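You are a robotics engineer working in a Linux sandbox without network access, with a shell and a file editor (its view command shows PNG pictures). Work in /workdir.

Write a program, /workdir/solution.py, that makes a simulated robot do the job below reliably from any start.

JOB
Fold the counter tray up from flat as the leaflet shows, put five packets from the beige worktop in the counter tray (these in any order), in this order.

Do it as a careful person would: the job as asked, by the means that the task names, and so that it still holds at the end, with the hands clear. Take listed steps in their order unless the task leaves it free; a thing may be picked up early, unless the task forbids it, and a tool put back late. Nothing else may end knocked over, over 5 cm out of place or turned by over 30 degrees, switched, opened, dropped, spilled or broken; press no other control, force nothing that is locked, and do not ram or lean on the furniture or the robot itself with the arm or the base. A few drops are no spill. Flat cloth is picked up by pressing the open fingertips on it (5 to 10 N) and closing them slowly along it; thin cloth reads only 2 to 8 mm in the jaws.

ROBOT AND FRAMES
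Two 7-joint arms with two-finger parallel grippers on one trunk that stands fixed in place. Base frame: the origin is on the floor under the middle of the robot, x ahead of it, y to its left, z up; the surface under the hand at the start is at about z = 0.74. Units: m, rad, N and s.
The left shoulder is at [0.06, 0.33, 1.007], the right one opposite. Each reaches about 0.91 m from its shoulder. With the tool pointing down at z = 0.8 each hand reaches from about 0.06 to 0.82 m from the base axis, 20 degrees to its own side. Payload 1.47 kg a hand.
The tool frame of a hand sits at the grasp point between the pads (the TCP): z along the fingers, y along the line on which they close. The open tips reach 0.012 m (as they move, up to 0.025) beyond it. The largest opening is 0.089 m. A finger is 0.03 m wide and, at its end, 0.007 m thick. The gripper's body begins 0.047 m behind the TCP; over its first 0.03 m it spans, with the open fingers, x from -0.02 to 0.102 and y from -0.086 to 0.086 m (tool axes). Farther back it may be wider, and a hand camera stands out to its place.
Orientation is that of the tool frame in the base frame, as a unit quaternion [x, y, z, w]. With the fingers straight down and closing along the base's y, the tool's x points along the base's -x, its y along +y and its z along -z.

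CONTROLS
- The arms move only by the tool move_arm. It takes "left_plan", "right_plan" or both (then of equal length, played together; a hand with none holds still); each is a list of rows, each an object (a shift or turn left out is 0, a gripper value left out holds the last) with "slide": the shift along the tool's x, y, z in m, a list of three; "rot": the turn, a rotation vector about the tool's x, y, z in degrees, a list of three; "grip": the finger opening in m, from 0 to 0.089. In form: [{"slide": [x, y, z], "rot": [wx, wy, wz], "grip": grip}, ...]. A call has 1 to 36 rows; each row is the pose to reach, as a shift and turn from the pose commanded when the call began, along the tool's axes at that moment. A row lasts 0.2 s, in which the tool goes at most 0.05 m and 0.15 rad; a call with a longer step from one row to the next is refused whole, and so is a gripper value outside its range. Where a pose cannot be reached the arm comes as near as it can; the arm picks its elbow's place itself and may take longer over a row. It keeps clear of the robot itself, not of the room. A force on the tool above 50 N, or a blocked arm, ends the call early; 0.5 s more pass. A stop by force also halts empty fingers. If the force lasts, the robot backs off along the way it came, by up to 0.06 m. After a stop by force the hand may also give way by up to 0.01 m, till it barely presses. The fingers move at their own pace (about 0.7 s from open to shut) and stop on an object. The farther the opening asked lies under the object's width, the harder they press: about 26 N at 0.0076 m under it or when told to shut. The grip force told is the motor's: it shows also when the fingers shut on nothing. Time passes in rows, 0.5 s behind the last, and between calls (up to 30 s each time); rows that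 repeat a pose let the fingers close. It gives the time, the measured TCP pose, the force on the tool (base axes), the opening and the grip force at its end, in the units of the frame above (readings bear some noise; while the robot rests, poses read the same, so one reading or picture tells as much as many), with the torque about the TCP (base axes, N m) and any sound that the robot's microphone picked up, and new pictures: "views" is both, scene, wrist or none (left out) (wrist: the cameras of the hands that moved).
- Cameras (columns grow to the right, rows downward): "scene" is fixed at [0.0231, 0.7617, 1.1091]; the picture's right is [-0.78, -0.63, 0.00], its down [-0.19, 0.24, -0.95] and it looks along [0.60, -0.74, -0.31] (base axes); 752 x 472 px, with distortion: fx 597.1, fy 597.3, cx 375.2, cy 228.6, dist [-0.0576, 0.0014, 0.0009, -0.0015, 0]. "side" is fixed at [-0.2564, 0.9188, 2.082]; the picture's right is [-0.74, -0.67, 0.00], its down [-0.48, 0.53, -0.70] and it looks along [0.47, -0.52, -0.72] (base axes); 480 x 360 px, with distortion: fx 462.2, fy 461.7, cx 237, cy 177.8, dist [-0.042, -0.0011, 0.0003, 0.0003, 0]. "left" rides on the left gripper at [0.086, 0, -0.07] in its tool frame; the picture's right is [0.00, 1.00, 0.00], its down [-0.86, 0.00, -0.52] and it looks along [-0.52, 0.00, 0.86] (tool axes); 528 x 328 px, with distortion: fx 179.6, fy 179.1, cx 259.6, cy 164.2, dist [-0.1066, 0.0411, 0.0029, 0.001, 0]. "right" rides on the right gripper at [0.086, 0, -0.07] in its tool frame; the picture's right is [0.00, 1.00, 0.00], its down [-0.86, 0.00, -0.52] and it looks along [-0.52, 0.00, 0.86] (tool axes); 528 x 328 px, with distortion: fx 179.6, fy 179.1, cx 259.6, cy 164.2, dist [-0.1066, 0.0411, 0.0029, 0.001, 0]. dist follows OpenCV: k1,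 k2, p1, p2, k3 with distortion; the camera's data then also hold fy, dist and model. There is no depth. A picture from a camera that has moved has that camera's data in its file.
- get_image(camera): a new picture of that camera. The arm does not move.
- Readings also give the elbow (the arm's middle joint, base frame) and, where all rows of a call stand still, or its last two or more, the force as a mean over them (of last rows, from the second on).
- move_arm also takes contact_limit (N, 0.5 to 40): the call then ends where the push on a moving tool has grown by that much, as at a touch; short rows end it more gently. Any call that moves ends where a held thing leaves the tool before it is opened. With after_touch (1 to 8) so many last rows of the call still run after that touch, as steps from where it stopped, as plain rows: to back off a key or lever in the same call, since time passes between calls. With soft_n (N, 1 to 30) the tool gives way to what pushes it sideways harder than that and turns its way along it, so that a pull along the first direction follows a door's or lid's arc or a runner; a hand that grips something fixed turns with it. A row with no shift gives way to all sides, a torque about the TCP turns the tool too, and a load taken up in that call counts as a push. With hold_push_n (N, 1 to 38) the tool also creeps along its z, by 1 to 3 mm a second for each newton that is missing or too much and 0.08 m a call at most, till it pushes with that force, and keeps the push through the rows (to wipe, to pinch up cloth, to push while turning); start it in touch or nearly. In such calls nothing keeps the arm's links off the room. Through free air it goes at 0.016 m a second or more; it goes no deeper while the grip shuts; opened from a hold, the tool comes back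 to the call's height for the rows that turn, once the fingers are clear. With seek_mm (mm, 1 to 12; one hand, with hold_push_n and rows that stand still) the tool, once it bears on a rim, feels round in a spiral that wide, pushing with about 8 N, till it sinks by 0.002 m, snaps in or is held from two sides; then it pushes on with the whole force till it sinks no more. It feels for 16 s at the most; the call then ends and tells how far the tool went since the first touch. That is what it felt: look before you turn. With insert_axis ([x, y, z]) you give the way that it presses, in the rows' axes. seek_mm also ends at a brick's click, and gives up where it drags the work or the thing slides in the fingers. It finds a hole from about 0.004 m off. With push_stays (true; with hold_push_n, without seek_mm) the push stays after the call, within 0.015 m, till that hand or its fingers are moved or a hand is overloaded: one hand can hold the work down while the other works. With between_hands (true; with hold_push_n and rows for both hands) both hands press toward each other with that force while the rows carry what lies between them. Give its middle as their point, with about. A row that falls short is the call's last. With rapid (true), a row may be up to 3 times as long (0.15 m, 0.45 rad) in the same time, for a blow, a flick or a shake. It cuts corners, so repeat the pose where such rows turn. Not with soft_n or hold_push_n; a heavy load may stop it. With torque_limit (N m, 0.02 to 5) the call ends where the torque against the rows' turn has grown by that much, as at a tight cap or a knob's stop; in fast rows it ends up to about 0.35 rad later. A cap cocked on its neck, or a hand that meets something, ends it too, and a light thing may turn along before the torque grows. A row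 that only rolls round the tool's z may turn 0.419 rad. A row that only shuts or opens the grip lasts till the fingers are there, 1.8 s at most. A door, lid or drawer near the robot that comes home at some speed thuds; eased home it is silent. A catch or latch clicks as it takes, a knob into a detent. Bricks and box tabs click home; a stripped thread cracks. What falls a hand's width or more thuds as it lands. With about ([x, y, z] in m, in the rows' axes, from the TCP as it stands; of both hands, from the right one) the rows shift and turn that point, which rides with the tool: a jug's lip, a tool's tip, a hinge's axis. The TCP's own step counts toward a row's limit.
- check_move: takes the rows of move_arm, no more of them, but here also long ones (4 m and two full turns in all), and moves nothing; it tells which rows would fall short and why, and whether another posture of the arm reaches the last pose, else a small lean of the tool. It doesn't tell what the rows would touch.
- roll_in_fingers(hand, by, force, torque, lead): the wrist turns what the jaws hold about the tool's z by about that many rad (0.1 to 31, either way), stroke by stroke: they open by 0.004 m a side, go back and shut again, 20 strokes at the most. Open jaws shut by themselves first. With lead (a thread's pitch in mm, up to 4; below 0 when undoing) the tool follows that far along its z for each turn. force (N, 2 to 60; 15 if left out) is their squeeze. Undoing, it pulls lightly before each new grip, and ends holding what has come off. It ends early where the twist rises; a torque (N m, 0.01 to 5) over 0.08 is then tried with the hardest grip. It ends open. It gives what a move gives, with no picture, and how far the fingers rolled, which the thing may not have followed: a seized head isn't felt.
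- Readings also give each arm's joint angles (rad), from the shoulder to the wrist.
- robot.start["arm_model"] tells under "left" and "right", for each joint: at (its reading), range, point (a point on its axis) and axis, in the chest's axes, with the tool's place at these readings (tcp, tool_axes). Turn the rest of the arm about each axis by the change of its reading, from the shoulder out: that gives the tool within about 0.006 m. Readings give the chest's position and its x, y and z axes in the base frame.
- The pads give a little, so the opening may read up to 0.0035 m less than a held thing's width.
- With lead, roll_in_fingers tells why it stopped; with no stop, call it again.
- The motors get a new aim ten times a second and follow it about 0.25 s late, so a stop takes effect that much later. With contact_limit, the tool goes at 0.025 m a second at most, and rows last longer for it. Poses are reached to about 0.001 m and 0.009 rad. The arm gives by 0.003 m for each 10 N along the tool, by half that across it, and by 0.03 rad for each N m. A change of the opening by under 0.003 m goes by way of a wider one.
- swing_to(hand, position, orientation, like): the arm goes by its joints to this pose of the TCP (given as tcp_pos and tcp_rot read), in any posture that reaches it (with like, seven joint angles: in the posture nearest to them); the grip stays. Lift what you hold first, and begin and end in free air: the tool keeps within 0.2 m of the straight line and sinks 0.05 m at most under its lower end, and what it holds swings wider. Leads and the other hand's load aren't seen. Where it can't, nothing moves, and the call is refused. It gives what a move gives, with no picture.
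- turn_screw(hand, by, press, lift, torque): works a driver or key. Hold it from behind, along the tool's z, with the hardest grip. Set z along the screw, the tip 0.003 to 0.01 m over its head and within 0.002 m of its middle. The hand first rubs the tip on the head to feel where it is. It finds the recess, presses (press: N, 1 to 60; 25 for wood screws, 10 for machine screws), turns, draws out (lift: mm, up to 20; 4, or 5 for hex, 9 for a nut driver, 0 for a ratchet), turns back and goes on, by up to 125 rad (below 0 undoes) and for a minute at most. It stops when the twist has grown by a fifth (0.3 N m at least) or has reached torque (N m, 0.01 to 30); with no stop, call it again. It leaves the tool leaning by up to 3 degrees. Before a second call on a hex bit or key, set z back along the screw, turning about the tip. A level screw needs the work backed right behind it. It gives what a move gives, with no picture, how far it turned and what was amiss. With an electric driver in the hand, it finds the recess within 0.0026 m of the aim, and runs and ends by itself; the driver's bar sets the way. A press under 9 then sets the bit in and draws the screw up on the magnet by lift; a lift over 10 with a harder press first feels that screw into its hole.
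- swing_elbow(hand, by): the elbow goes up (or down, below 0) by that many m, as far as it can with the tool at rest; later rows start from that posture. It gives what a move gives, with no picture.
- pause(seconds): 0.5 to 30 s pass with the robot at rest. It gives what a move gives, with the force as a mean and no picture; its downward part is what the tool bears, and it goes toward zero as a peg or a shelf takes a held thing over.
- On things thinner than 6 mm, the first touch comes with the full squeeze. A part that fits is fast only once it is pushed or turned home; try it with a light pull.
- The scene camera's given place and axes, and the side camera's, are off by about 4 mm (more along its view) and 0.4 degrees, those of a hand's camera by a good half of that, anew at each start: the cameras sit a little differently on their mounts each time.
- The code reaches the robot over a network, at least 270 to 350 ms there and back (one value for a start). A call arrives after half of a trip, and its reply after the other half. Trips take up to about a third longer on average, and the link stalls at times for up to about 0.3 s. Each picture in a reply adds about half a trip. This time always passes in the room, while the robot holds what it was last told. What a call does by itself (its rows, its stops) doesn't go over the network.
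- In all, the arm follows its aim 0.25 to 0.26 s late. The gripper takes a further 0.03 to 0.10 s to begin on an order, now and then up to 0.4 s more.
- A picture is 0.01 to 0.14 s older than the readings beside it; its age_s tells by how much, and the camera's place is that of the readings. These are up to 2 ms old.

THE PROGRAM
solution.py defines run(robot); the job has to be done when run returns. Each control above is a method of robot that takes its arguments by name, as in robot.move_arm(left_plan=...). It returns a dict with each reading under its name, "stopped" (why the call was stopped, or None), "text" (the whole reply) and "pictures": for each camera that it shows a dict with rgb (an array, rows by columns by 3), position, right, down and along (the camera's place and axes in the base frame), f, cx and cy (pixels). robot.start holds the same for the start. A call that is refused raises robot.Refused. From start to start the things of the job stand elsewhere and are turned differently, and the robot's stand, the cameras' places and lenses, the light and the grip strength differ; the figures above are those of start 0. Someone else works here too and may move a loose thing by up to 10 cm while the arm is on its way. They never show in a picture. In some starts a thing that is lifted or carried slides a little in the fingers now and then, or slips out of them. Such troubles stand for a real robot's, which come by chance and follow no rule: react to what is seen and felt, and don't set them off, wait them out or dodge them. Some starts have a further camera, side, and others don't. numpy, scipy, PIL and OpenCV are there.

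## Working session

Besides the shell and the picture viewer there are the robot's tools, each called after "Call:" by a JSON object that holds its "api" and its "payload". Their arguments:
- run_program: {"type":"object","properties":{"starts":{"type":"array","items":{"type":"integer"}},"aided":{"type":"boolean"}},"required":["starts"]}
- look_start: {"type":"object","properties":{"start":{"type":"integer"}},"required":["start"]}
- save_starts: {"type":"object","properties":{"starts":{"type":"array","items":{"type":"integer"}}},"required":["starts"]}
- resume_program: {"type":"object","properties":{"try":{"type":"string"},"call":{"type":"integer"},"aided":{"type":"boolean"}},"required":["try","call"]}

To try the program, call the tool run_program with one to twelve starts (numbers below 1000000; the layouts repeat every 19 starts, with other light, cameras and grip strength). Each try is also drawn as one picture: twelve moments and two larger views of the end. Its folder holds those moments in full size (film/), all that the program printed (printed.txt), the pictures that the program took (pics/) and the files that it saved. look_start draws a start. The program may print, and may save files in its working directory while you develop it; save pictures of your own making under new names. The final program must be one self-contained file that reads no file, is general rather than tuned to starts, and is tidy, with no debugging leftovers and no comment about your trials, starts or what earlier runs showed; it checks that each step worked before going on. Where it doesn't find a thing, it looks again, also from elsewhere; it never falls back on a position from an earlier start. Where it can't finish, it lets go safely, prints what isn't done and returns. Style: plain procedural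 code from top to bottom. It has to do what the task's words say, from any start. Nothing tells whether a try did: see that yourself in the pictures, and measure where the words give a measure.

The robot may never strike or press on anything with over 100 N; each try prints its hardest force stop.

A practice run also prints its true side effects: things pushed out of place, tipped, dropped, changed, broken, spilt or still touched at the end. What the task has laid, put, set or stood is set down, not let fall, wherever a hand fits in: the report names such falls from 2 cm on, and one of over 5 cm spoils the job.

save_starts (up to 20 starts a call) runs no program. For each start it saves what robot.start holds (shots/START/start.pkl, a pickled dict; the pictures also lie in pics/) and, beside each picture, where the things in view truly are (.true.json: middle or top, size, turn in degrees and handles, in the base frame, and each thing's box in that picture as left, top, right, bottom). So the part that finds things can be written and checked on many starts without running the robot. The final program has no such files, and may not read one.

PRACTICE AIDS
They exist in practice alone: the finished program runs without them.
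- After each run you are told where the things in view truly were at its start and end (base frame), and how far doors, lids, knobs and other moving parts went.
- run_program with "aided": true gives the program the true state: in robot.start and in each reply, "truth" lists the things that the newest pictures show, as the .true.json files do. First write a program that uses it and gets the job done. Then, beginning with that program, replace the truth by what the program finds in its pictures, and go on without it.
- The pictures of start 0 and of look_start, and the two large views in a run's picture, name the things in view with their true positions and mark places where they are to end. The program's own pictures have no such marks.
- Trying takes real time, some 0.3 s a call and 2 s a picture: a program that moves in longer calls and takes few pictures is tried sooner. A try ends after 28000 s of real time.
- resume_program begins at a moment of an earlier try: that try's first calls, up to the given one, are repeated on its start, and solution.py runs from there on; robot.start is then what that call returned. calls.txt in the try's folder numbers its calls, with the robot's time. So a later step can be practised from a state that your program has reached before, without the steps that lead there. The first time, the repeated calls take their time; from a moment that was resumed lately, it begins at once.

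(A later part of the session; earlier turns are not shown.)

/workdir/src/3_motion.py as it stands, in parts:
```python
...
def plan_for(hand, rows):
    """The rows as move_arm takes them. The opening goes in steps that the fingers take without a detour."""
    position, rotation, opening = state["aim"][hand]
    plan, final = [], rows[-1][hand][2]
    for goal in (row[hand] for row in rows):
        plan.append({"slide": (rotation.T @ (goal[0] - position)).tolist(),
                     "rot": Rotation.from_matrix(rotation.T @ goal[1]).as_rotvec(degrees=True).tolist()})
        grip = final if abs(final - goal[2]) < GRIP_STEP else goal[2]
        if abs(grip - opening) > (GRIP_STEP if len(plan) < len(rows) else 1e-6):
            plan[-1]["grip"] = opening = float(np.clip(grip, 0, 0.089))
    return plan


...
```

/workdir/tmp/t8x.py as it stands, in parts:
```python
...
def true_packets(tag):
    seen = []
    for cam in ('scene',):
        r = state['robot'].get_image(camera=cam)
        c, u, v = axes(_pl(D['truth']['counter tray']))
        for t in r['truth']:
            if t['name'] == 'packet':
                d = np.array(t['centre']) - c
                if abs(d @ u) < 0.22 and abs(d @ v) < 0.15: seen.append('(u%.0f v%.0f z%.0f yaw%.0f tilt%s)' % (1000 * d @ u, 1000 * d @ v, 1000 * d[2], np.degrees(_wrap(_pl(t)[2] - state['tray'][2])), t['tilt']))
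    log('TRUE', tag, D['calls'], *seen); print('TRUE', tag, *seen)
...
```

View /workdir/runs/155_start313/film.png

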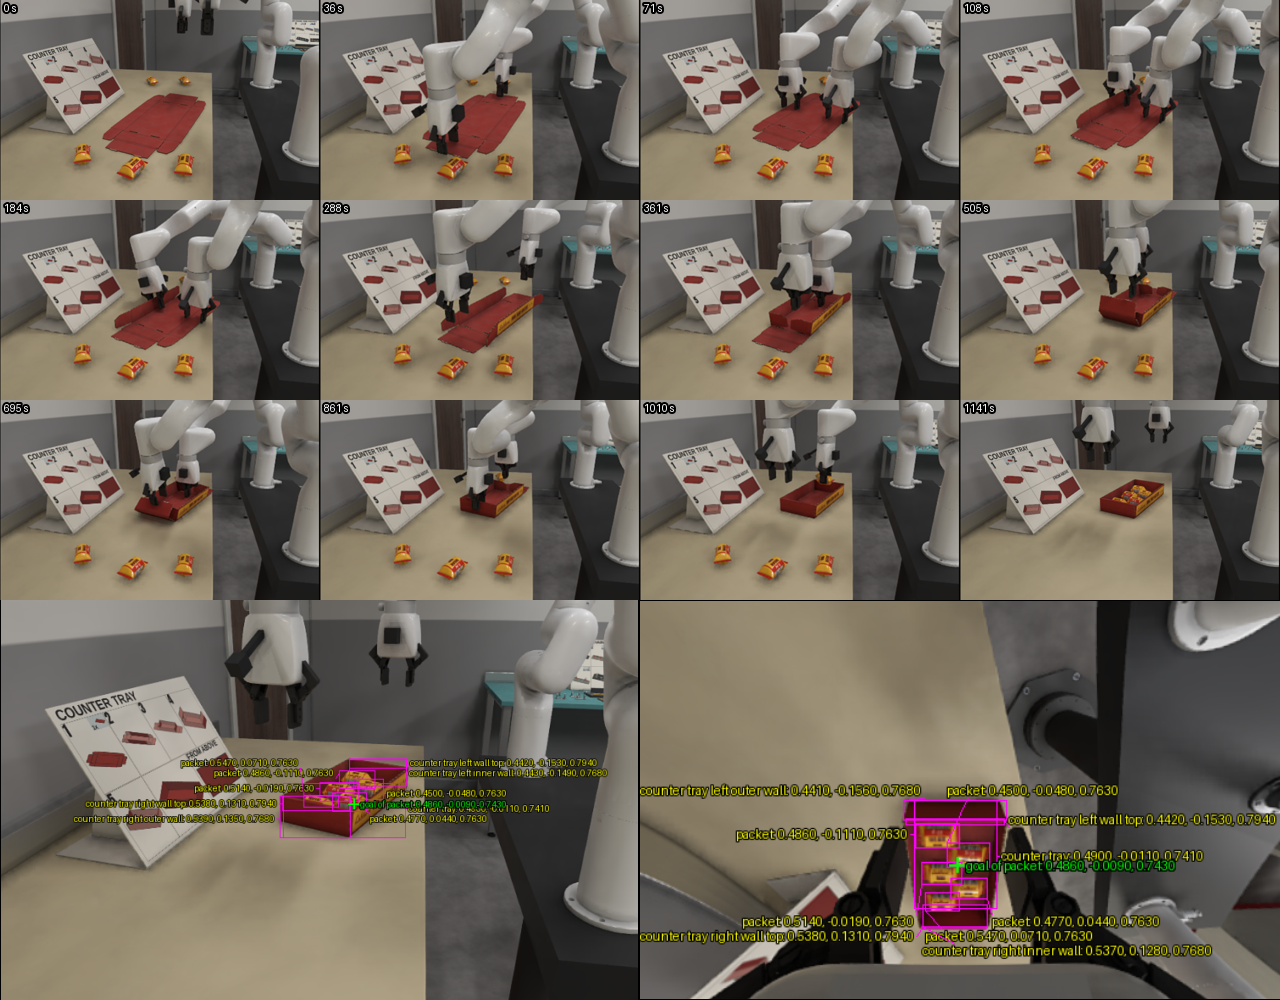

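```bash
cd /workdir; cat runs/155_start313/printed.txt; ls runs/155_start313 runs/155_start313/film; ls runs/155_start313/pics | head -5; ls runs/155_start313/pics | wc -l; sed 's/move_arm/M/g; s/get_image/I/g; s/ s / /' runs/155_start313/calls.txt | tr '\n' ';' | cut -c1-9000
```

```text
The tray is folded and locked, and five packets lie in it.
runs/155_start313:
calls.txt
film
film.png
pics
printed.txt
solution.py

runs/155_start313/film:
00_0s.png
01_36s.png
02_71s.png
03_108s.png
04_184s.png
05_288s.png
06_361s.png
07_505s.png
08_695s.png
09_861s.png
10_1010s.png
11_1141s.png
000_left.json
000_left.png
000_right.json
000_right.png
000_scene.json
330
1 2.7 M;2 3.1 I;3 3.6 I;4 7.4 M;5 7.8 I;6 8.3 I;7 12.1 M;8 12.5 I;9 13.1 I;10 16.9 M;11 17.2 I;12 17.7 I;13 22.8 M;14 24.8 swing_to;15 25.1 I;16 25.7 I;17 30.1 M;18 30.4 I;19 31.0 I;20 35.6 M;21 36.7 M;22 37.8 M;23 38.8 M;24 39.9 M;25 41.0 M;26 42.8 M;27 44.5 M;28 46.1 M;29 47.8 M;30 49.5 M;31 53.1 M;32 53.5 I;33 54.0 I;34 55.7 M;35 56.1 I;36 56.7 I;37 59.9 M;38 60.2 I;39 60.8 I;40 65.4 M;41 66.5 M;42 67.5 M;43 68.6 M;44 69.7 M;45 71.3 M;46 73.9 M;47 75.5 M;48 76.6 M;49 79.7 M;50 80.9 M;51 82.4 M;52 84.9 M;53 85.2 I;54 85.8 I;55 88.8 M;56 89.2 I;57 89.7 I;58 94.2 M;59 95.2 M;60 96.3 M;61 97.4 M;62 98.5 M;63 100.2 M;64 102.8 M;65 103.8 M;66 104.9 M;67 108.0 M;68 109.3 M;69 110.9 M;70 113.4 M;71 113.7 I;72 114.3 I;73 117.5 M;74 117.8 I;75 118.3 I;76 123.0 M;77 124.0 M;78 125.1 M;79 126.2 M;80 127.4 M;81 131.9 M;82 162.7 pause;83 165.2 M;84 166.9 M;85 169.4 M;86 169.8 I;87 170.3 I;88 174.0 M;89 174.3 I;90 174.9 I;91 179.5 M;92 180.6 M;93 181.6 M;94 182.7 M;95 184.3 M;96 186.9 M;97 190.0 M;98 191.3 M;99 192.9 M;100 195.9 M;101 196.3 I;102 196.8 I;103 200.4 M;104 200.8 I;105 201.3 I;106 205.9 M;107 207.1 M;108 208.2 M;109 209.3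 M;110 210.9 M;111 213.5 M;112 216.6 M;113 217.9 M;114 219.5 M;115 222.5 M;116 222.9 I;117 223.4 I;118 226.8 M;119 227.1 I;120 227.7 I;121 232.3 M;122 233.4 M;123 234.4 M;124 235.5 M;125 236.7 M;126 241.2 M;127 272.1 pause;128 274.6 M;129 276.2 M;130 279.2 M;131 279.6 I;132 280.1 I;133 282.7 M;134 283.0 I;135 283.6 I;136 288.1 M;137 288.4 I;138 289.0 I;139 293.5 M;140 294.6 M;141 295.6 M;142 296.7 M;143 297.7 M;144 299.4 M;145 300.9 M;146 302.5 M;147 304.2 M;148 305.8 M;149 309.4 M;150 309.8 I;151 310.3 I;152 312.3 M;153 312.7 I;154 313.2 I;155 316.2 M;156 317.3 M;157 317.6 I;158 321.4 M;159 323.3 M;160 324.3 M;161 324.7 I;162 327.5 M;163 330.8 M;164 334.4 M;165 340.3 pause;166 342.9 M;167 345.4 M;168 348.7 M;169 352.4 M;170 358.2 pause;171 361.0 M;172 363.9 M;173 364.9 M;174 365.3 I;175 365.8 I;176 369.5 M;177 369.8 I;178 373.6 M;179 375.3 M;180 376.3 M;181 376.7 I;182 378.9 M;183 382.1 M;184 385.8 M;185 391.6 pause;186 394.3 M;187 396.8 M;188 400.0 M;189 403.7 M;190 409.5 pause;191 412.2 M;192 415.2 M;193 416.3 M;194 416.6 I;195 417.2 I;196 422.3 M;197 422.6 I;198 423.2 I;199 427.8 M;200 428.9 M;201 429.9 M;202 431.0 M;203 432.0 M;204 433.7 M;205 435.1 M;206 436.2 M;207 438.9 M;208 440.7 M;209 442.1 M;210 445.8 M;211 446.2 I;212 446.7 I;213 449.7 M;214 450.0 I;215 453.8 M;216 455.6 M;217 456.7 M;218 457.8 M;219 458.1 I;220 462.8 M;221 465.9 M;222 467.7 M;223 469.4 M;224 470.6 M;225 478.6 M;226 480.1 M;227 483.0 M;228 486.1 M;229 491.6 M;230 493.2 M;231 495.5 M;232 497.3 M;233 498.4 M;234 500.1 M;235 501.1 M;236 504.8 M;237 505.2 I;238 505.7 I;239 517.0 M;240 517.3 I;241 517.8 I;242 521.7 M;243 522.0 I;244 522.5 I;245 526.4 M;246 526.7 I;247 527.3 I;248 531.1 M;249 531.4 I;250 531.9 I;251 534.5 M;252 535.6 M;253 536.0 I;254 536.5 I;255 539.9 M;256 540.3 I;257 540.8 I;258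 545.5 M;259 545.8 I;260 546.4 I;261 551.0 M;262 552.0 M;263 553.9 M;264 555.2 M;265 556.4 M;266 557.7 M;267 559.3 M;268 563.0 M;269 563.4 I;270 563.9 I;271 567.3 M;272 567.6 I;273 568.2 I;274 571.7 M;275 572.0 I;276 572.5 I;277 574.6 M;278 575.7 M;279 577.3 M;280 577.6 I;281 578.1 I;282 588.9 M;283 589.2 I;284 589.7 I;285 593.6 M;286 594.0 I;287 594.5 I;288 598.4 M;289 598.8 I;290 599.3 I;291 603.3 M;292 603.6 I;293 604.1 I;294 607.3 M;295 607.7 I;296 609.0 M;297 612.2 M;298 613.9 M;299 615.9 M;300 619.9 M;301 621.2 M;302 623.0 M;303 626.1 M;304 628.1 M;305 628.4 I;306 628.9 I;307 633.5 M;308 633.9 I;309 634.4 I;310 639.0 M;311 640.0 M;312 641.1 M;313 642.1 M;314 643.9 M;315 645.2 M;316 646.5 M;317 647.8 M;318 649.2 M;319 652.9 M;320 653.2 I;321 653.8 I;322 656.5 M;323 656.8 I;324 657.4 I;325 659.9 M;326 660.3 I;327 664.0 M;328 665.7 M;329 666.7 M;330 667.9 M;331 668.9 M;332 669.3 I;333 673.3 M;334 676.4 M;335 677.5 M;336 679.0 M;337 680.1 M;338 681.1 M;339 682.2 M;340 683.2 M;341 688.8 M;342 691.7 M;343 694.8 M;344 700.2 M;345 701.8 M;346 709.5 M;347 712.3 pause;348 715.2 pause;349 718.0 pause;350 720.9 pause;351 723.7 pause;352 725.0 M;353 726.0 M;354 727.7 M;355 728.8 M;356 732.6 M;357 732.9 I;358 733.5 I;359 738.6 M;360 739.0 I;361 739.5 I;362 750.3 M;363 750.7 I;364 751.2 I;365 755.0 M;366 755.4 I;367 755.9 I;368 759.8 M;369 760.1 I;370 760.6 I;371 764.4 M;372 764.8 I;373 765.3 I;374 768.4 M;375 768.7 I;376 770.0 M;377 773.2 M;378 774.9 M;379 777.0 M;380 781.2 M;381 782.5 M;382 784.3 M;383 787.4 M;384 789.2 M;385 791.5 swing_to;386 791.9 I;387 792.4 I;388 796.7 M;389 797.0 I;390 797.5 I;391 802.0 M;392 803.1 M;393 804.2 M;394 805.3 M;395 806.4 M;396 808.0 M;397 809.3 M;398 810.6 M;399 811.8 M;400 813.5 M;401 817.1 M;402 817.5 I;403 818.0 I;404 821.3 M;405 821.7 I;406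 822.3 I;407 825.7 M;408 826.1 I;409 826.7 I;410 830.1 M;411 830.5 I;412 831.0 I;413 834.3 M;414 834.7 I;415 838.4 M;416 840.1 M;417 841.1 M;418 841.5 I;419 845.4 M;420 849.6 M;421 853.9 M;422 859.4 M;423 861.0 M;424 864.2 M;425 866.1 M;426 870.0 M;427 871.0 M;428 872.5 M;429 873.8 M;430 875.4 M;431 877.1 M;432 879.6 M;433 882.9 M;434 884.7 M;435 888.4 M;436 888.7 I;437 889.2 I;438 893.5 M;439 893.9 I;440 894.4 I;441 898.9 M;442 899.9 M;443 901.0 M;444 902.1 M;445 903.1 M;446 904.2 M;447 905.9 M;448 907.4 M;449 910.0 M;450 911.8 M;451 913.2 M;452 916.9 M;453 917.3 I;454 917.8 I;455 920.3 M;456 920.7 I;457 924.4 M;458 926.3 M;459 927.3 M;460 927.7 I;461 931.6 M;462 934.7 M;463 935.8 M;464 937.5 M;465 938.5 M;466 946.6 M;467 947.9 M;468 950.7 M;469 953.8 M;470 959.4 M;471 961.0 M;472 964.1 M;473 965.7 M;474 969.4 M;475 970.4 M;476 971.9 M;477 973.2 M;478 974.8 M;479 975.8 M;480 977.4 M;481 979.7 M;482 982.9 M;483 984.8 M;484 988.5 M;485 988.8 I;486 989.3 I;487 992.8 M;488 993.9 M;489 996.9 M;490 997.3 I;491 998.7 M;492 1001.9 M;493 1003.6 M;494 1006.9 M;495 1008.0 M;496 1008.3 I;497 1008.8 I;498 1010.2 M;499 1014.2 M;500 1015.5 M;501 1017.3 M;502 1018.4 M;503 1021.5 M;504 1021.9 I;505 1023.1 M;506 1026.3 M;507 1028.1 M;508 1031.3 M;509 1031.7 I;510 1032.2 I;511 1033.5 M;512 1037.7 M;513 1039.0 M;514 1040.9 M;515 1044.5 M;516 1045.6 M;517 1048.7 M;518 1049.8 M;519 1050.1 I;520 1051.4 M;521 1054.6 M;522 1056.2 M;523 1060.7 M;524 1061.1 I;525 1061.6 I;526 1063.0 M;527 1067.2 M;528 1068.5 M;529 1070.4 M;530 1071.5 M;531 1075.8 M;532 1076.1 I;533 1079.5 M;534 1081.4 M;535 1084.7 M;536 1086.3 M;537 1091.5 M;538 1091.8 I;539 1092.3 I;540 1093.8 M;541 1098.1 M;542 1099.5 M;543 1101.4 M;544 1102.5 M;545 1106.3 M;546 1106.7 I;547 1107.9 M;548 1111.2 M;549 1112.9 M;550 1116.9 M;551 1117.2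 I;552 1117.8 I;553 1119.2 M;554 1123.3 M;555 1124.6 M;556 1126.5 M;557 1130.3 M;558 1130.7 I;559 1131.2 I;560 1135.7 M;561 1136.1 I;562 1136.6 I;563 1140.6 M;
```

```bash
cd /workdir; cat src/5_fold.py
```

```text
# ---------------------------------------------------------------- folding

PAD_OPENING, NARROW, HOLD = 0.056, 0.03, 13
# The angles of an end flap's creases when it is pried up, sprung open after the roll, and locked.
PRIED, SPRUNG, LOCKED = (0.0, 0.0, 12.0), (55.0, 55.0, 55.0), (90.0, 90.0, 90.0)
# A pry, stage by stage: the panel's angle, the hand's added lean (degrees) and the squeeze (N).
WALL_PRY = ((0, -2, 22), (4, -5, 27), (8, -9, 31), (14, -14, 34), (22, -20, 37), (28, -20, 37), (35, -16, 33), (42, -10, 27), (48, -4, 22))
END_PRY = ((0, 0, 14), (5, -2, 16), (10, -4, 17), (15, -4, 17), (25, -4, 15), (35, -4, 13), (45, -4, 11))
# The bend of a long wall: its angle, the pad's overlap (m), the lean, the opening and the push on the pad (out, up).
BEND = np.array([(15, 0.011, 0, PAD_OPENING, 26, 4), (30, 0.012, -5, PAD_OPENING, 22, 4), (45, 0.014, -10, PAD_OPENING, 16, 5),
                 (65, 0.016, -10, PAD_OPENING, 12, 5), (100, 0.014, -10, NARROW, 11, 6), (130, 0.011, 14, NARROW, 10, 8),
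                 (148, 0.011, 14, NARROW, 7, 11)])
# The roll of an end flap: the outer wall's angle, the inner wall's angle to it and the hand's lean (degrees).
ROLL = ((0, 14, 12), (2, 24, 20), (10, 28, 22), (20, 30, 25), (30, 33, 25), (40, 36, 25), (50, 39, 25),
        (60, 43, 25), (70, 48, 25), (80, 54, 25), (88, 60, 26), (90, 70, 27))
# The tuck after it: the inner pad's gap to the end wall and its height, the outer pad's gap (m) and the lean (degrees).
# The pad bears close to the creases, so that the top one bends all the way. The pinch then goes along the floor.
TUCK = ((0.033, 0.071, 0.006, 25), (0, 0.065, 0.003, 38), (0, 0.048, 0.003, 38), (0.008, 0.043, 0.003, 30),
        (0.016, 0.033, 0.003, 15), (0.024, 0.0215, 0.002, 0))
PINCH = (0.024, 0.0075, 0.002), (0.018, 0.0055), (0.012, 0.0055), (0.006, 0.0055), (0, 0.0055)
# The way to the tuck for a rolled flap that has sprung open: the outer pad's place (u, height), the lean and the opening.
GATHER = ((0.235, 0.035, 25, 0.089), (0.19, 0.043, 32, 0.089), (0.156, 0.047, 38, 0.089), (0.156, 0.047, 38, 0.058))


def pad_pose(hand, out, camera, at, lean, push=(0, 0), side=0, opening=PAD_OPENING, finger=1):
    """The pose with the outer finger's pad (or the inner one's: finger -1) ending at (out, up) from the tray's middle.

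    The wrist leans outward by lean and toward the camera by side; the card pushes on the pad with (out, up) newtons.
    """
    point = axes(state["tray"])[0] + out * at[0] + UP * at[1]
    rotation = leaning(out, lean) @ leaning(camera, side) @ pointing_down(camera)
    return braced(hand, pad_at(point, rotation, opening, out * finger), out * push[0] + UP * push[1], point)


def on_panel(edge, angle, lean, overlap, push=0):
    """Where a pad ends that bears on a panel with its edge at (out, up), and the force on it."""
    along = heading_2d(max(angle, 90 - lean))
    normal = np.array([along[1], -along[0]])
    at = edge - along * overlap + normal * CARD / 2
    return (at[0], max(at[1], 0.001 + 0.007 * np.sin(np.radians(lean)))), lean, normal * push


def hold_tray(hand):
    """Press the floor down with the shut fingertips, at the hand's own end."""
    c, u, _ = axes(state["tray"])
    point = c + u * SIDE[hand] * 0.1 + UP * CARD
    pose = tips_at(point, pointing_down(u * SIDE[hand]))
    travel({hand: raised(pose, 0.075)})
    confirm_tray([OTHER[hand]])
    lower({hand: raised(pose, 0.008)})
    move({hand: [raised(pose, 0.002), pose, braced(hand, pose, UP * HOLD * 0.6, point)]}, 0.005)
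    for _ in range(4):
        if abs(HOLD - force_on(hand)[2]) > 1.5:
            move({hand: [braced(hand, state["aim"][hand], UP * (HOLD - force_on(hand)[2]), point)]})
    if force_on(hand)[2] < HOLD / 2:
        raise Failed("the holding hand did not reach the tray's floor")
    confirm_tray([OTHER[hand]])


def flap_angles(hand):
    """The angles of the hand's end flap. Small ones are hard to see from above, so a low flap counts as flat."""
    angles = [state["folds"][crease, SIDE[hand]] for crease in FLAP]
    return angles if flap_line(*angles)[:, 1].max() > 0.035 else [0, 0, 0]


def believe_flap(end, angles):
    state["folds"].update({(crease, end): angle for crease, angle in zip(FLAP, angles)})


def is_rolled(hand):
    return sum(flap_angles(hand)[1:]) > 60


def at_walls(hand):
    """The way out over the hand's long wall, the side for its camera, how far out the card ends, its lean and opening."""
    _, u, v = axes(state["tray"])
    side = 1 if hand == state["back"] else -1
    cos, sin = heading_2d(min(state["folds"]["wall", side], 90))
    fingers = (18, NARROW) if state["folds"]["wall", side] > 70 else (4.5, PAD_OPENING)
    return v * side, u * SIDE[hand], HALF_WIDTH + (WALL + 0.001) * cos * (fingers[1] > NARROW) + CARD / 2 * sin, *fingers


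def at_ends(hand):
    """The same for the hand's end."""
    _, u, v = axes(state["tray"])
    edge = flap_line(*flap_angles(hand))[:, 0].max()
    sprung = is_rolled(hand) and not is_locked(SIDE[hand])
    return u * SIDE[hand], v, edge + (CARD if is_rolled(hand) else -0.0005), 4.5, 0.085 if sprung else PAD_OPENING


def flank(at, sides):
    """Set a pad down on the worktop just outside each of two opposite edges of the card, each hand leaning sideways as given.

    Gives a function for a hand's pose with its pad that far out and up from the edge, under that push and leaning more.
    """
    heights = {hand: 0.015 * np.sin(np.radians(max(-side, 0))) for hand, side in sides.items()}

    def pose(hand, out=0, up=0, push=(0, 0), more=0, wider=0):
        way, camera, edge, lean, opening = at(hand)
        return pad_pose(hand, way, camera, (edge + out - push[0] * PAD_GIVE, up + heights[hand]), lean + more, push, sides[hand], opening + wider)

    travel({hand: pose(hand, 0.008, 0.09) for hand in HANDS})
    confirm_tray(HANDS)
    lower({hand: pose(hand, 0.008, 0.007) for hand in HANDS})
    for hand, height in feel_down({hand: pose(hand, 0.008) for hand in HANDS}).items():
        heights[hand] += height
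    return pose


def pry(hand, at, side, stages):
    """Squeeze the card between two pads and raise one, so that the flat panel there bends up."""
    def play(part, step, wider=0):
        move({hand: [pose(hand, *(WALL * heading_2d(angle) - (WALL, 0)), (squeeze, 0.1 * angle if angle else 4), lean, wider) for angle, lean, squeeze in part],
              OTHER[hand]: [pose(OTHER[hand], 0, -sink, (squeeze, 10)) for _, _, squeeze in part]}, step)

    pose = flank(at, {hand: side, OTHER[hand]: 0})
    move({either: [pose(either, 0.008, 0, (0, 3)), pose(either, 0, 0, (2, 3))] for either in HANDS}, 0.004)
    for sink in (0, 0.0015, 0.003):
        play(stages[:1], 0.004)
        if force_on(OTHER[hand])[2] > 7:
            break
    play(stages[1:] + stages[-1:] * 3, 0.04, 0.004)
    angle, lean, _ = stages[-1]
    play([(0.75 * angle, 0.6 * lean, 6), (0.5 * angle, 0.3 * lean, 0)], 0.04, 0.008)
    move({either: [pose(either, 0.005, 0.014, wider=0.012), pose(either, 0.009, 0.07, wider=0.024)] for either in HANDS})


def bend_wall(hand, side):
    """One pad stops the card at its opposite edge. The other bends a long wall well past upright, as card springs back."""
    def sweep(angles, efforts, step, gap=0.0):
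        ways = {hand: [], OTHER[hand]: []}
        for angle, effort in zip(angles, efforts):
            overlap, lean, opening, *push = (np.interp(angle, BEND[:, 0], column) for column in BEND.T[1:])
            at = on_panel((HALF_WIDTH + gap, CARD / 2) + WALL * heading_2d(angle), angle, lean, overlap)[0]
            ways[hand].append(pad_pose(hand, *at_walls(hand)[:2], at, lean, effort * np.array(push), 6, opening))
            ways[OTHER[hand]].append(pose(OTHER[hand], push=(0, 5) + min(effort, 1) * push[0] * np.array([1, 0.3])))
        move(ways, step)

    start, top = state["folds"]["wall", side], BEND[-1, 0]
    pose = flank(at_walls, dict.fromkeys(HANDS, 6))
    sweep([start], [0], 0.008, 0.008)
    angles = np.linspace(start, top, 14)
    sweep(angles, np.minimum((angles - start) / 25, 1), 0.007)
    for effort in np.linspace(1.2, 2.4, 7):
        if np.linalg.norm(force_on(hand)) < 18:
            sweep([top], [effort], 0.04)
    wait(30)
    sweep(np.linspace(top, 78, 7)[1:], (0.4, 0.2, 0, 0, 0, 0), 0.04)
    move({hand: [raised(state["aim"][hand], 0.06)] * 2,
          OTHER[hand]: [pose(OTHER[hand], 0.005, 0.014, wider=0.012), pose(OTHER[hand], 0.009, 0.07, wider=0.024)]})
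    state["folds"].update({("wall", side): 90.0, ("ear", side, 1): -15.0, ("ear", side, -1): -15.0})
    locate_tray([("ear", side, 1), ("ear", side, -1)])


def fold_walls():
    """Pry each long wall off the worktop and bend it up. The far one is bent again if it has given way."""
    for side in (1, -1, 1):
        hand = state["back"] if side == 1 else OTHER[state["back"]]
        for _ in range(4):
            if state["folds"]["wall", side] < 25:
                pry(hand, at_walls, 6, WALL_PRY)
                locate_tray([("wall", side)])
        for _ in range(2):
            if 20 < state["folds"]["wall", side] < 83:
                bend_wall(hand, side)
        if state["folds"]["wall", side] < 78:
            raise Failed("a long wall did not stay up")


def fold_ears(hand):
    """One hand holds the floor down. The other's shut fingers sweep both ears of its end in, past square."""
    hold_tray(OTHER[hand])
    c, u, v = axes(state["tray"])
    ears, start, top = [("ear", side, SIDE[hand]) for side in (1, -1)], -42, 152
    for side in (1, -1):
        end, out = u * SIDE[hand], v * side
        crease = c + end * EAR_HINGE + out * (HALF_WIDTH + 0.03 * heading_2d(state["folds"]["wall", side])[0])

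        def on_ear(angle, push=0.0, gap=0.0):
            cos, sin = heading_2d(angle)
            normal = end * sin + out * cos
            point = crease + (end * cos - out * sin) * 0.04 + UP * 0.018
            point = point + normal * (0.015 * abs(sin) + 0.009 * abs(cos) + CARD / 2 + gap)
            return braced(hand, tips_at(point, pointing_down(end)), normal * push, point)

        travel({hand: raised(on_ear(start, gap=0.012), 0.06)})
        lower({hand: on_ear(start, gap=0.012)})
        move({hand: [on_ear(angle, 2) for angle in np.linspace(start, top, 14)]})
        wait(5)
        move({hand: [on_ear(angle) for angle in np.linspace(top, 72, 6)] + [raised(on_ear(72), 0.085)]})
        state["folds"]["ear", side, SIDE[hand]] = 86.0
    locate_tray(ears)
    if min(state["folds"][ear] for ear in ears) < 45:
        raise Failed("an ear did not stay in")


def end_pose(hand, at, lean=0, push=(0, 0), **fingers):
    return pad_pose(hand, *at_ends(hand)[:2], at, lean, push, **fingers)


def roll_end(hand):
    """Raise the hand's end flap and roll it over the ears. The inner finger takes it over from the outer one."""
    def on_flap(outer, inner, lean, **fingers):
        outer, inner = max(outer, flap_angles(hand)[0]), max(inner, sum(flap_angles(hand)[1:]))
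        edge = flap_line(outer, inner / 2, inner / 2)[3] - (farther * (1 - outer / 90), 0)
        return end_pose(hand, *on_panel(edge, outer + inner, lean, np.interp(outer, (2, 20), (0.017, 0.012)), 5), **fingers)

    outside, height = at_ends(hand)[2] + 0.009, max(flap_line(*flap_angles(hand))[3, 1] - 0.017, 0.002)
    travel({hand: end_pose(hand, (outside, height + 0.06), 8)})
    lower({hand: end_pose(hand, (outside, height + 0.004), 8)})
    move({hand: [end_pose(hand, (outside, height), 8)]}, 0.004)
    for farther in np.linspace(0, 0.006, 5):
        move({hand: [on_flap(*ROLL[0])]}, 0.004)
        if force_on(hand) @ at_ends(hand)[0] > 3:
            break
    move({hand: [on_flap(*stage) for stage in ROLL[1:]]}, 0.006)
    if force_on(hand) @ unit(at_ends(hand)[0] + UP) < 1:
        raise Failed("the pad lost the end flap")
    move({hand: [on_flap(*ROLL[-1], opening=opening) for opening in np.linspace(0.05, 0, 10)]})
    move({hand: [on_flap(*ROLL[-1][:2], 15, opening=opening, finger=-1) for opening in np.linspace(0.004, 0.058, 10)]})


def astride(hand, gap, height, spare=0.0, lean=0):
    """The pose with a finger on each side of the end wall: the inner one that gap from it, the outer one that spare."""
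    opening = (gap + 0.01 + spare) / np.cos(np.radians(lean))
    return end_pose(hand, (HALF_LENGTH - 0.0085 - gap, height), lean, opening=opening, finger=-1)


def pinch_end(hand):
    """Tuck the flap in and shut the fingers on the end wall. The other hand lets go, so that the tray can follow."""
    move({hand: [astride(hand, *stage) for stage in TUCK]}, 0.004)
    move({OTHER[hand]: [raised(opened(measured(OTHER[hand]), 0), height) for height in (0.005, 0.08)]})
    poses = [astride(hand, *stage) for stage in PINCH]
    move({hand: poses + [opened(poses[-1], 0)] * 2}, 0.004)
    for _ in range(5):
        if measured(hand)[2] > 4 * CARD:
            wait(2)
    if not 2 * CARD < measured(hand)[2] <= 4 * CARD:
        raise Failed("the end wall did not close between the fingers")


def draw_end(hand):
    """Grip the end wall higher up and draw its inner half down, till the tabs click into the slots."""
    clicks, high = state["clicks"], astride(hand, 0, 0.015)
    for _ in range(3):
        move({hand: [opened(measured(hand), 0.018)] * 2 + [opened(high, 0.018)]}, 0.005)
        move({hand: [opened(high, 0.004)] * 2 + [braced(hand, opened(raised(high, -0.008), 0.004), UP * 15)] * 4}, 0.002)
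        move({hand: [opened(raised(high, -0.005), 0.004)]})
        if state["clicks"] > clicks:
            break
    free = opened(state["aim"][hand], 0.03 if state["clicks"] > clicks else 0.089)
    move({hand: [free] * 2})
    move({hand: [raised(free, 0.08)]})


def press_end(hand):
    """Press on the top of the end wall with the shut fingertips, so that its tabs go home."""
    c, u, v = axes(state["tray"])
    top = tips_at(c + u * SIDE[hand] * (HALF_LENGTH - 0.006) + UP * 0.056, pointing_down(v))
    travel({hand: raised(top, 0.03)})
    move({hand: [raised(top, 0.03)] * 3 + [raised(top, 0.008)]})
    with contextlib.suppress(Failed):
        move({hand: [top, braced(hand, top, UP * 20)]}, 0.003)
        if force_on(hand)[2] > 4:
            move({hand: [state["aim"][hand]] * 12}, hold_push_n=26)
    move({hand: [top, raised(top, 0.03)]}, 0.01)


def gather_end(hand):
    """Push a flap that has sprung open upright with the outer finger, and bring the inner one over it."""
    poses = [end_pose(hand, (out, up), lean, opening=opening) for out, up, lean, opening in GATHER]
    travel({hand: raised(poses[0], 0.08)})
    lower({hand: poses[0]})
    move({hand: poses[1:]}, 0.006)


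def fold_end(hand):
    """One hand holds the floor down. The other rolls its end over and locks it: each of the two tabs has to click."""
    end, clicks = SIDE[hand], state["clicks"]
    if not any(flap_angles(hand)):
        pry(hand, at_ends, 0, END_PRY)
        believe_flap(end, PRIED)
        locate_tray()
    if not is_locked(end):
        hold_tray(OTHER[hand])
        try:
            if is_rolled(hand):
                gather_end(hand)
            else:
                roll_end(hand)
            pinch_end(hand)
            draw_end(hand)
            press_end(hand)
        except Failed:
            move({hand: [opened(measured(hand), 0.089)] * 2})
            raise
        finally:
            state["tabs"][end] += state["clicks"] - clicks
            believe_flap(end, LOCKED if is_locked(end) else SPRUNG)
    if not is_locked(end):
        raise Failed("the tabs did not click")
    state["folds"].update({("ear", side, end): 90.0 for side in (1, -1)})
    pressed, u, _ = axes(state["tray"])
    locate_tray()
    if abs((axes(state["tray"])[0] - pressed) @ u) > 0.004:
        press_end(hand)
        locate_tray()
```

```bash
cd /workdir; cmp solution.py dev/clean_154.py && echo same; cat > solution.py <<'EOF'
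import numpy as np
from PIL import Image
def run(robot):
    print(robot.start["text"][:1500])
    for cam in ("scene", "left", "right"):
        r = robot.get_image(camera=cam)
        Image.fromarray(r["pictures"][cam]["rgb"]).save(f"look_{cam}.png")
        if cam == "scene":
            for t in r["truth"]:
                if t["name"].startswith("counter tray"): print(t["name"], t.get("centre"), t.get("yaw"), t.get("tilt"), t.get("now"))
EOF
```

```text
same
```

Call:
{"api": "resume_program", "payload": {"try": "155_start313", "call": 231, "aided": true}}

```text
start 313: the program ran to its end; ended at 498 s after 3 calls; force stops 1, the hardest at 50 N; side effects: counter tray right side is still touched; counter tray right inner is still touched; picture: runs/156_start313/film.png
truly, at the start (base frame, m): counter tray middle [0.517, 0.157, 0.741], turned 77.0 degrees; packet middle [0.472, -0.281, 0.76], turned -61.0 degrees; counter tray inside top [0.513, 0.158, 0.743], turned 77.0 degrees; packet middle [0.525, 0.501, 0.76], turned -109.0 degrees; packet middle [0.646, -0.246, 0.76], turned -52.0 degrees; packet middle [0.398, 0.465, 0.76], turned -90.0 degrees; packet middle [0.679, 0.47, 0.76], turned -63.0 degrees; counter tray left outer wall middle [0.477, -0.019, 0.741], turned to 0.0 degrees (shut 90.0, open 0.0); counter tray left wall top middle [0.471, -0.048, 0.741], turned to 0.0 degrees (shut 90.0, open 0.0); counter tray left inner wall middle [0.464, -0.077, 0.741], turned to 0.0 degrees (shut 90.0, open 0.0); counter tray left back ear middle [0.377, -0.001, 0.741], turned to 0.0 degrees (shut 90.0, open 0.0); counter tray left front ear middle [0.576, -0.045, 0.741], turned to 0.0 degrees (shut 90.0, open 0.0); counter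 tray right back ear middle [0.458, 0.359, 0.741], turned to 0.0 degrees (shut 90.0, open 0.0); counter tray back wall middle [0.416, 0.179, 0.741], turned to 0.0 degrees (shut 90.0, open 0.0); counter tray front wall middle [0.617, 0.134, 0.741], turned to 0.0 degrees (shut 90.0, open 0.0); counter tray right outer wall middle [0.556, 0.332, 0.741], turned to 0.0 degrees (shut 90.0, open 0.0)
truly, at the end (base frame, m): counter tray middle [0.485, 0.122, 0.741], turned 71.0 degrees; packet middle [0.472, -0.281, 0.76], turned -61.0 degrees; counter tray inside top [0.481, 0.123, 0.743], turned 71.0 degrees; packet middle [0.525, 0.501, 0.76], turned -109.0 degrees; packet middle [0.646, -0.246, 0.76], turned -52.0 degrees; packet middle [0.398, 0.465, 0.76], turned -90.0 degrees; packet middle [0.679, 0.47, 0.76], turned -63.0 degrees; counter tray right wall top middle [0.534, 0.267, 0.797], turned to 46.1 degrees (shut 90.0, open 0.0); counter tray right outer wall middle [0.535, 0.269, 0.768], turned to 87.2 degrees (shut 90.0, open 0.0); counter tray right inner wall middle [0.525, 0.241, 0.797], turned to 51.2 degrees (shut 90.0, open 0.0); counter tray right front ear middle [0.578, 0.249, 0.773], turned to 89.9 degrees (shut 90.0, open 0.0); counter tray right back ear middle [0.489, 0.279, 0.773], turned to 89.9 degrees (shut 90.0, open 0.0); counter tray left front ear middle [0.483, -0.032, 0.773], turned to 95.6 degrees (shut 90.0, open 0.0); counter tray left back ear middle [0.392, -0.007, 0.773], turned to 86.4 degrees (shut 90.0, open 0.0); counter tray left outer wall middle [0.428, -0.048, 0.742], turned to 0.2 degrees (shut 90.0, open 0.0); counter tray back wall middle [0.408, 0.148, 0.768], turned to 79.6 degrees (shut 90.0, open 0.0)
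truly, parts that move: counter tray left outer wall turns from 90 (shut) to 0 (open) degrees: 0 at the start, 0 to 0.4 on the way, 0.2 at the end; counter tray left wall top turns from 90 (shut) to 0 (open) degrees: 0 at the start, 0 to 0.2 on the way, 0.2 at the end; counter tray left inner wall turns from 90 (shut) to 0 (open) degrees: 0 at the start, 0 to 0.1 on the way, 0.1 at the end; counter tray left back ear turns from 90 (shut) to 0 (open) degrees: 0 at the start, -20.7 to 148.2 on the way, 86.4 at the end; counter tray left front ear turns from 90 (shut) to 0 (open) degrees: 0 at the start, -27.3 to 164 on the way, 95.6 at the end; counter tray right back ear turns from 90 (shut) to 0 (open) degrees: 0 at the start, -20.7 to 149.8 on the way, 89.9 at the end; counter tray back wall turns from 90 (shut) to 0 (open) degrees: 0 at the start, 0 to 145.1 on the way, 79.6 at the end; counter tray front wall turns from 90 (shut) to 0 (open) degrees: 0 at the start, 0 to 147.4 on the way, 81.6 at the end
time: 495.5
left_tcp_pos: [0.5376, 0.2628, 0.789]
left_tcp_rot: [0.987, -0.162, 0.008, 0.015]
left_contact_force: [0.4, -0.1, 0.9]
left_torque: [0.02, 0.03, 0.01]
left_finger_gap: 0.0331
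left_gripper_force: 15.4
left_joint angles: [0.159, 0.316, -0.026, 2.208, 0.068, 0.604, -0.248]
left_elbow: [0.2008, 0.3092, 1.2684]
right_tcp_pos: [0.4537, 0.033, 0.8474]
right_tcp_rot: [-0.584, 0.812, -0.001, -0.005]
right_contact_force: [-0.1, -0.6, 0.2]
right_torque: [-0.02, -0.03, -0.03]
right_finger_gap: 0.0001
right_gripper_force: 22.9
right_joint angles: [0.754, 0.363, -0.01, 1.927, 0.005, 0.862, 2.634]
right_elbow: [0.1678, -0.2252, 1.2619]
left joints allow a turn about the tool's z of: [3.491, -4.014]
chest position: [0.0002, -0.0001, 1.0069]
chest axes: [[1.0, 0.0, -0.0001], [0.0, 1.0, 0.0], [0.0001, 0.0, 1.0]]
stops so far: 1, the hardest at 50 N
stopped in row 7 (left hand): the force on the tool passed its limit at 50 N (the readings are from after the stop); the commanded pose is now the measured one
counter tray [0.485, 0.123, 0.741] 71.0 0 None
counter tray inside None 71.0 None None
counter tray right wall top [0.534, 0.268, 0.797] None None 45.9
counter tray right outer wall [0.535, 0.269, 0.768] None None 87.7
counter tray right inner wall [0.525, 0.241, 0.797] None None 51.3
counter tray right front ear [0.578, 0.249, 0.773] None None 90.5
counter tray right back ear [0.489, 0.279, 0.773] None None 90.5
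counter tray left front ear [0.483, -0.031, 0.773] None None 95.7
counter tray left back ear [0.392, -0.006, 0.773] None None 86.4
counter tray left outer wall [0.428, -0.048, 0.742] None None 0.2
counter tray back wall [0.408, 0.149, 0.768] None None 79.6
```

```bash
cd /workdir; cp dev/clean_154.py solution.py; ls runs/156_start313; python3 - <<'PY'
from PIL import Image
d='runs/156_start313/'
a=Image.open(d+'look_scene.png'); l=Image.open(d+'look_left.png'); r=Image.open(d+'look_right.png')
a=a.crop((280,100,600,330)).resize((960,690))
im=Image.new('RGB',(960+528,690)); im.paste(a,(0,0)); im.paste(l,(960,0)); im.paste(r,(960,340)); im.save('tmp/v313.png')
PY
```

```text
calls.txt
film
film.png
look_left.png
look_right.png
look_scene.png
pics
printed.txt
solution.py
```

View /workdir/tmp/v313.png

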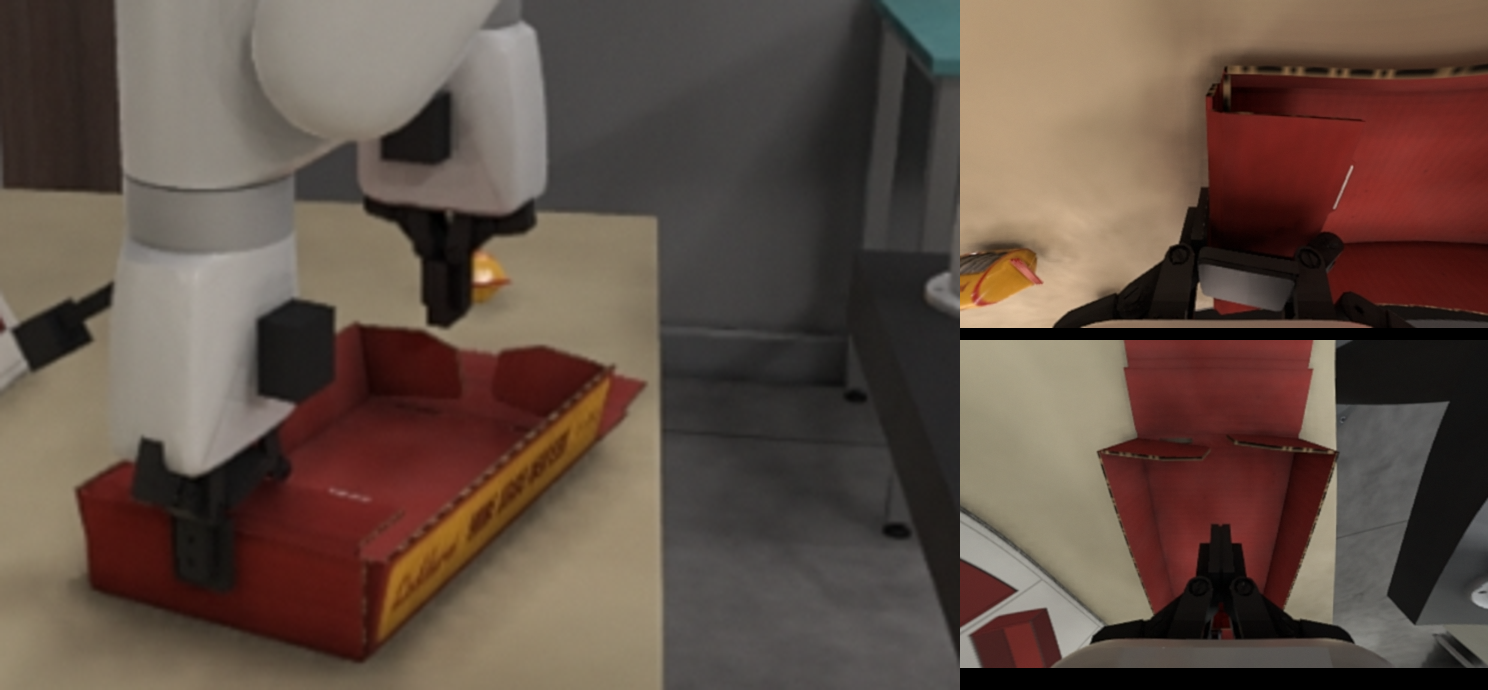

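```bash
cd /workdir; cat dev/mk.sh; sed -n 60,140p dev/hooks.py | cut -c1-260; grep -h "pinch_end:2\|roll_end:2[0-9]" runs/147_start*/log.txt | head -40 | cut -c1-150
```

```text
# mk.sh test.py [checkpoint.pkl]
cd /workdir; cat src/*.py dev/hooks.py $1 > solution.py
if [ -n "$2" ]; then python3 -c "
import base64,sys; print('SAVED = %r' % base64.b64encode(open('$2','rb').read()))" >> solution.py; fi
python3 -c "import ast; ast.parse(open('solution.py').read())"
    globals()[name] = g
_logged('locate_tray', lambda r, free=(): log('  located', D['calls'], np.round(state['tray'] * (1000, 1000, 57.3)).astype(int), 'err', tray_err(), D['fit'], ' '.join('%s=%.0f' % (''.join(map(str, k)), state['folds'][k]) for k in sorted({*free, ('wall', 1), ('
_logged('confirm_tray', lambda r, hands: log('  confirmed err', tray_err(), D['fit']))
_logged('feel_down', lambda r, poses: log('  felt', {h[0]: round(1000 * x, 1) for h, x in r.items()}))
def packet_errs():
    return [np.round(min((_err(q, _pl(t)) for t in D['packets']), key=lambda e: np.hypot(*e[:2]))).astype(int) for q in state['packets']] if D['packets'] else len(state['packets'])
_logged('survey', lambda r: log('survey', np.round(state['tray'] * (1000, 1000, 57.3)).astype(int), 'err', tray_err(), 'mounts', *[m * 1000 for m in state['mount'].values()], 'packets', *np.atleast_1d(packet_errs())))
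def checkpoint(name):
    log('== %s call %d t=%.0f' % (name, D['calls'], state['reply']['time']))
    pickle.dump((D['calls'], {k: v for k, v in state.items() if k not in ('robot', 'reply')}), open('cp_%d.pkl' % D['calls'], 'wb'))
_begin = begin
def begin(robot):
    _begin(Spy(robot))
    if 'SAVED' in globals():
        D['calls'], saved = pickle.loads(base64.b64decode(SAVED)); state.update(saved); state['taken'] = {}; D['steps'] = 0
        state['reply'] = state['robot'].pause(seconds=0.5)
_fit_outline = fit_outline
def fit_outline(*a, **k):
    r = _fit_outline(*a, **k); D['fit'] = 'share %.2f sd %s' % (r[2], r[1][:3] * (1000, 1000, 57.3)); return r
_fit_tray = fit_tray
def fit_tray(views, place, free=(), mounts=False):
    r = _fit_tray(views, place, free, mounts)
    if r is None or D.get('dump'):
        if r is None: log('  NOFIT', D['calls'], D['fit'], angles())
        pickle.dump(([{k: (x.astype(np.float16) if getattr(x, 'ndim', 0) == 2 and x.size > 100 else x) for k, x in w.items()} for w in views], place, free, {k: v for k, v in state.items() if k not in ('robot', 'reply')}, D['truth']), open('fit_%d.pkl' % D['cal
    return r
def dump_views(name, views):
    pickle.dump((views, {k: v for k, v in state.items() if k not in ('robot', 'reply')}, D['truth'], D.get('last_packets', [])), open('%s_%d.pkl' % (name, D['calls']), 'wb'))

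_persist = persist
def persist(step, arguments, tries):
    name = step.__name__ + str(arguments or '')
    D['steps'] = D.get('steps', 0) + 1
    if D['steps'] <= state.get('done_steps', 0): return
    if D['steps'] > D.get('stop_after', 99): raise Failed('dev stop')
    _persist(step, arguments, tries); state['done_steps'] = D['steps']; checkpoint(name + ' ' + angles())
_let_go = let_go
def let_go():
    import traceback; e = sys.exc_info()[1]
    log('FAILED', D['calls'], e, [(f.name, f.lineno) for f in traceback.extract_tb(e.__traceback__)][1:5] if e else '', angles()); state['robot'].get_image(camera='scene'); log('   now', angles()); _let_go()
_find_inside = find_inside
def find_inside(views):
    r = _find_inside(views)
    if D.get('dump_inside', True): dump_views('inside', [{k: (x.astype(np.float16) if getattr(x, 'ndim', 0) == 2 and x.size > 100 else x) for k, x in w.items()} for w in views])
    log('  inside', len(r), *[np.round(min((_err(q, _pl(t)) for t in D['last_packets']), key=lambda e: np.hypot(*e[:2]))).astype(int) for q in r] if D.get('last_packets') else []); return r
_logged('take_stock', lambda r: log('  stock', len(state['inside']), *[np.round(p * (1000, 1000, 57.3)).astype(int) for p in state['packets']]))
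_logged('park', lambda r, i, places: log('  parked', np.round(state['packets'][i] * (1000, 1000, 57.3)).astype(int)))
_logged('working_place', lambda r: log('  working place', np.round(r[0] * (1000, 1000, 57.3)).astype(int), r[1]))
_logged('plan_slots', lambda r: log('  slots %.3f' % r[1], *[np.round(p * (1000, 1000, 57.3)).astype(int) for p in r[0]]))
def joint_log():
    _g = Spy.__getattr__
    def getattr_(s, n):
        f = _g(s, n)
        def g(**kw):
            r = f(**kw)
            if n in ('move_arm', 'pause'):
                log('    J', D['calls'], *['%s %s p %s F %s' % (h[0], np.round(np.degrees(r[h + '_joint angles']), 1), np.round(np.array(r[h + '_tcp_pos']) * 1000, 1), np.round(r[h + '_contact_force']).astype(int)) for h in HANDS])
            return r
        return g
    Spy.__getattr__ = getattr_
def tray_z():
    T = D['truth']; t = T.get('counter tray')
    return 'z %.1f' % ((t['centre'][2] - 0.7415) * 1000) if t else ''
def pads(hand):
    p, R, g = measured(hand); c, u, v = axes(_pl(D['truth']['counter tray'])); out = u * SIDE[hand]
    y = R[:, 1] * np.sign(R[:, 1] @ out); tip = p + R[:, 2] * tip_length(g) - c
    return 'in(%.0f,%.0f) out(%.0f,%.0f) lean %.0f' % (*[1000 * x for q in (tip - y * g / 2, tip + y * g / 2) for x in (q @ out, q[2])], np.degrees(np.arcsin(-R[:, 2] @ out)))
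def flap_state(hand):
    f = true_folds(); a = [f.get((k, SIDE[hand]), np.nan) for k in FLAP]; L = flap_line(*a) * 1000
    return 'F %.0f %.0f %.0f edge(%.0f,%.0f) E %.0f %.0f tilt %s %s' % (*a, *L[3], f.get(('ear', 1, SIDE[hand]), np.nan), f.get(('ear', -1, SIDE[hand]), np.nan), D['truth']['counter tray']['tilt'], tray_z())
def show(hand, tag=''):
    state['robot'].get_image(camera='scene'); c, u, v = axes(state['tray'])
    log('  *', D['calls'], tag, pads(hand), 'f', np.round(np.array([u * SIDE[hand], v, UP]) @ force_on(hand)).astype(int), 'g%.1f/%.0f' % (measured(hand)[2] * 1000, state['reply'][hand + '_gripper_force']), flap_state(hand), 'tray', tray_err())
def rowwise(hand, poses, step, tag='', every=1):
    rows = short_rows([{hand: p} for p in poses], step)
    for i in range(0, len(rows), every):
        move({hand: [r[hand] for r in rows[i:i + every]]}, 0.05); show(hand, tag)
def sync(hand):
    D['verbose'] = False
    state['robot'].get_image(camera='scene')
    state['aim'] = {h: measured(h) for h in HANDS}
   258 pinch_end:2 l e[-0.8 -0.1 0.5] f[-2 0 3] g36.1/2 | r e f[0 1 14] g0.0/22 
   307 pinch_end:2 l e f[0 0 13] g0.0/22 | r e[1.1 -0.9 1.6] f[2 1 3] g36.0/2 
   233 pinch_end:2 l e[-0.6 -1.8 -0.6] f[-1 0 4] g36.3/1 | r e f[-1 1 14] g0.0/22 
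   281 pinch_end:2 l e f[1 0 13] g0.1/22 | r e[1.7 0.1 -0.5] f[2 0 4] g36.0/1 
   254 pinch_end:2 l e[-1.1 0.6 1.6] f[-1 0 3] g36.5/1 | r e f[0 1 15] g0.0/15 
   304 pinch_end:2 l e f[1 1 14] g0.0/15 | r e[1.2 0.1 1.1] f[2 0 3] g36.3/1 
   276 pinch_end:2 l e[-1. -2.1 -0.2] f[-2 1 3] g36.1/1 | r e f[0 1 14] g0.2/22 
   324 pinch_end:2 l e f[0 1 14] g0.2/22 | r e[1.7 -0.2 0.7] f[1 0 4] g35.8/1 
   286 pinch_end:2 l e[-1.9 -0.8 0.6] f[-1 -2 3] g36.2/1 | r e f[-1 1 15] g0.0/22 
   333 pinch_end:2 l e f[0 1 13] g0.0/22 | r e[0.3 -0.3 0.4] f[1 -1 3] g36.4/1 
   271 pinch_end:2 l e[-2.3 -1.1 2.3] f[-2 0 2] g36.3/1 | r e f[0 2 15] g0.0/21 
   322 pinch_end:2 l e f[0 2 14] g0.0/22 | r e[1. 1. 0.9] f[2 -1 3] g36.7/1 
```

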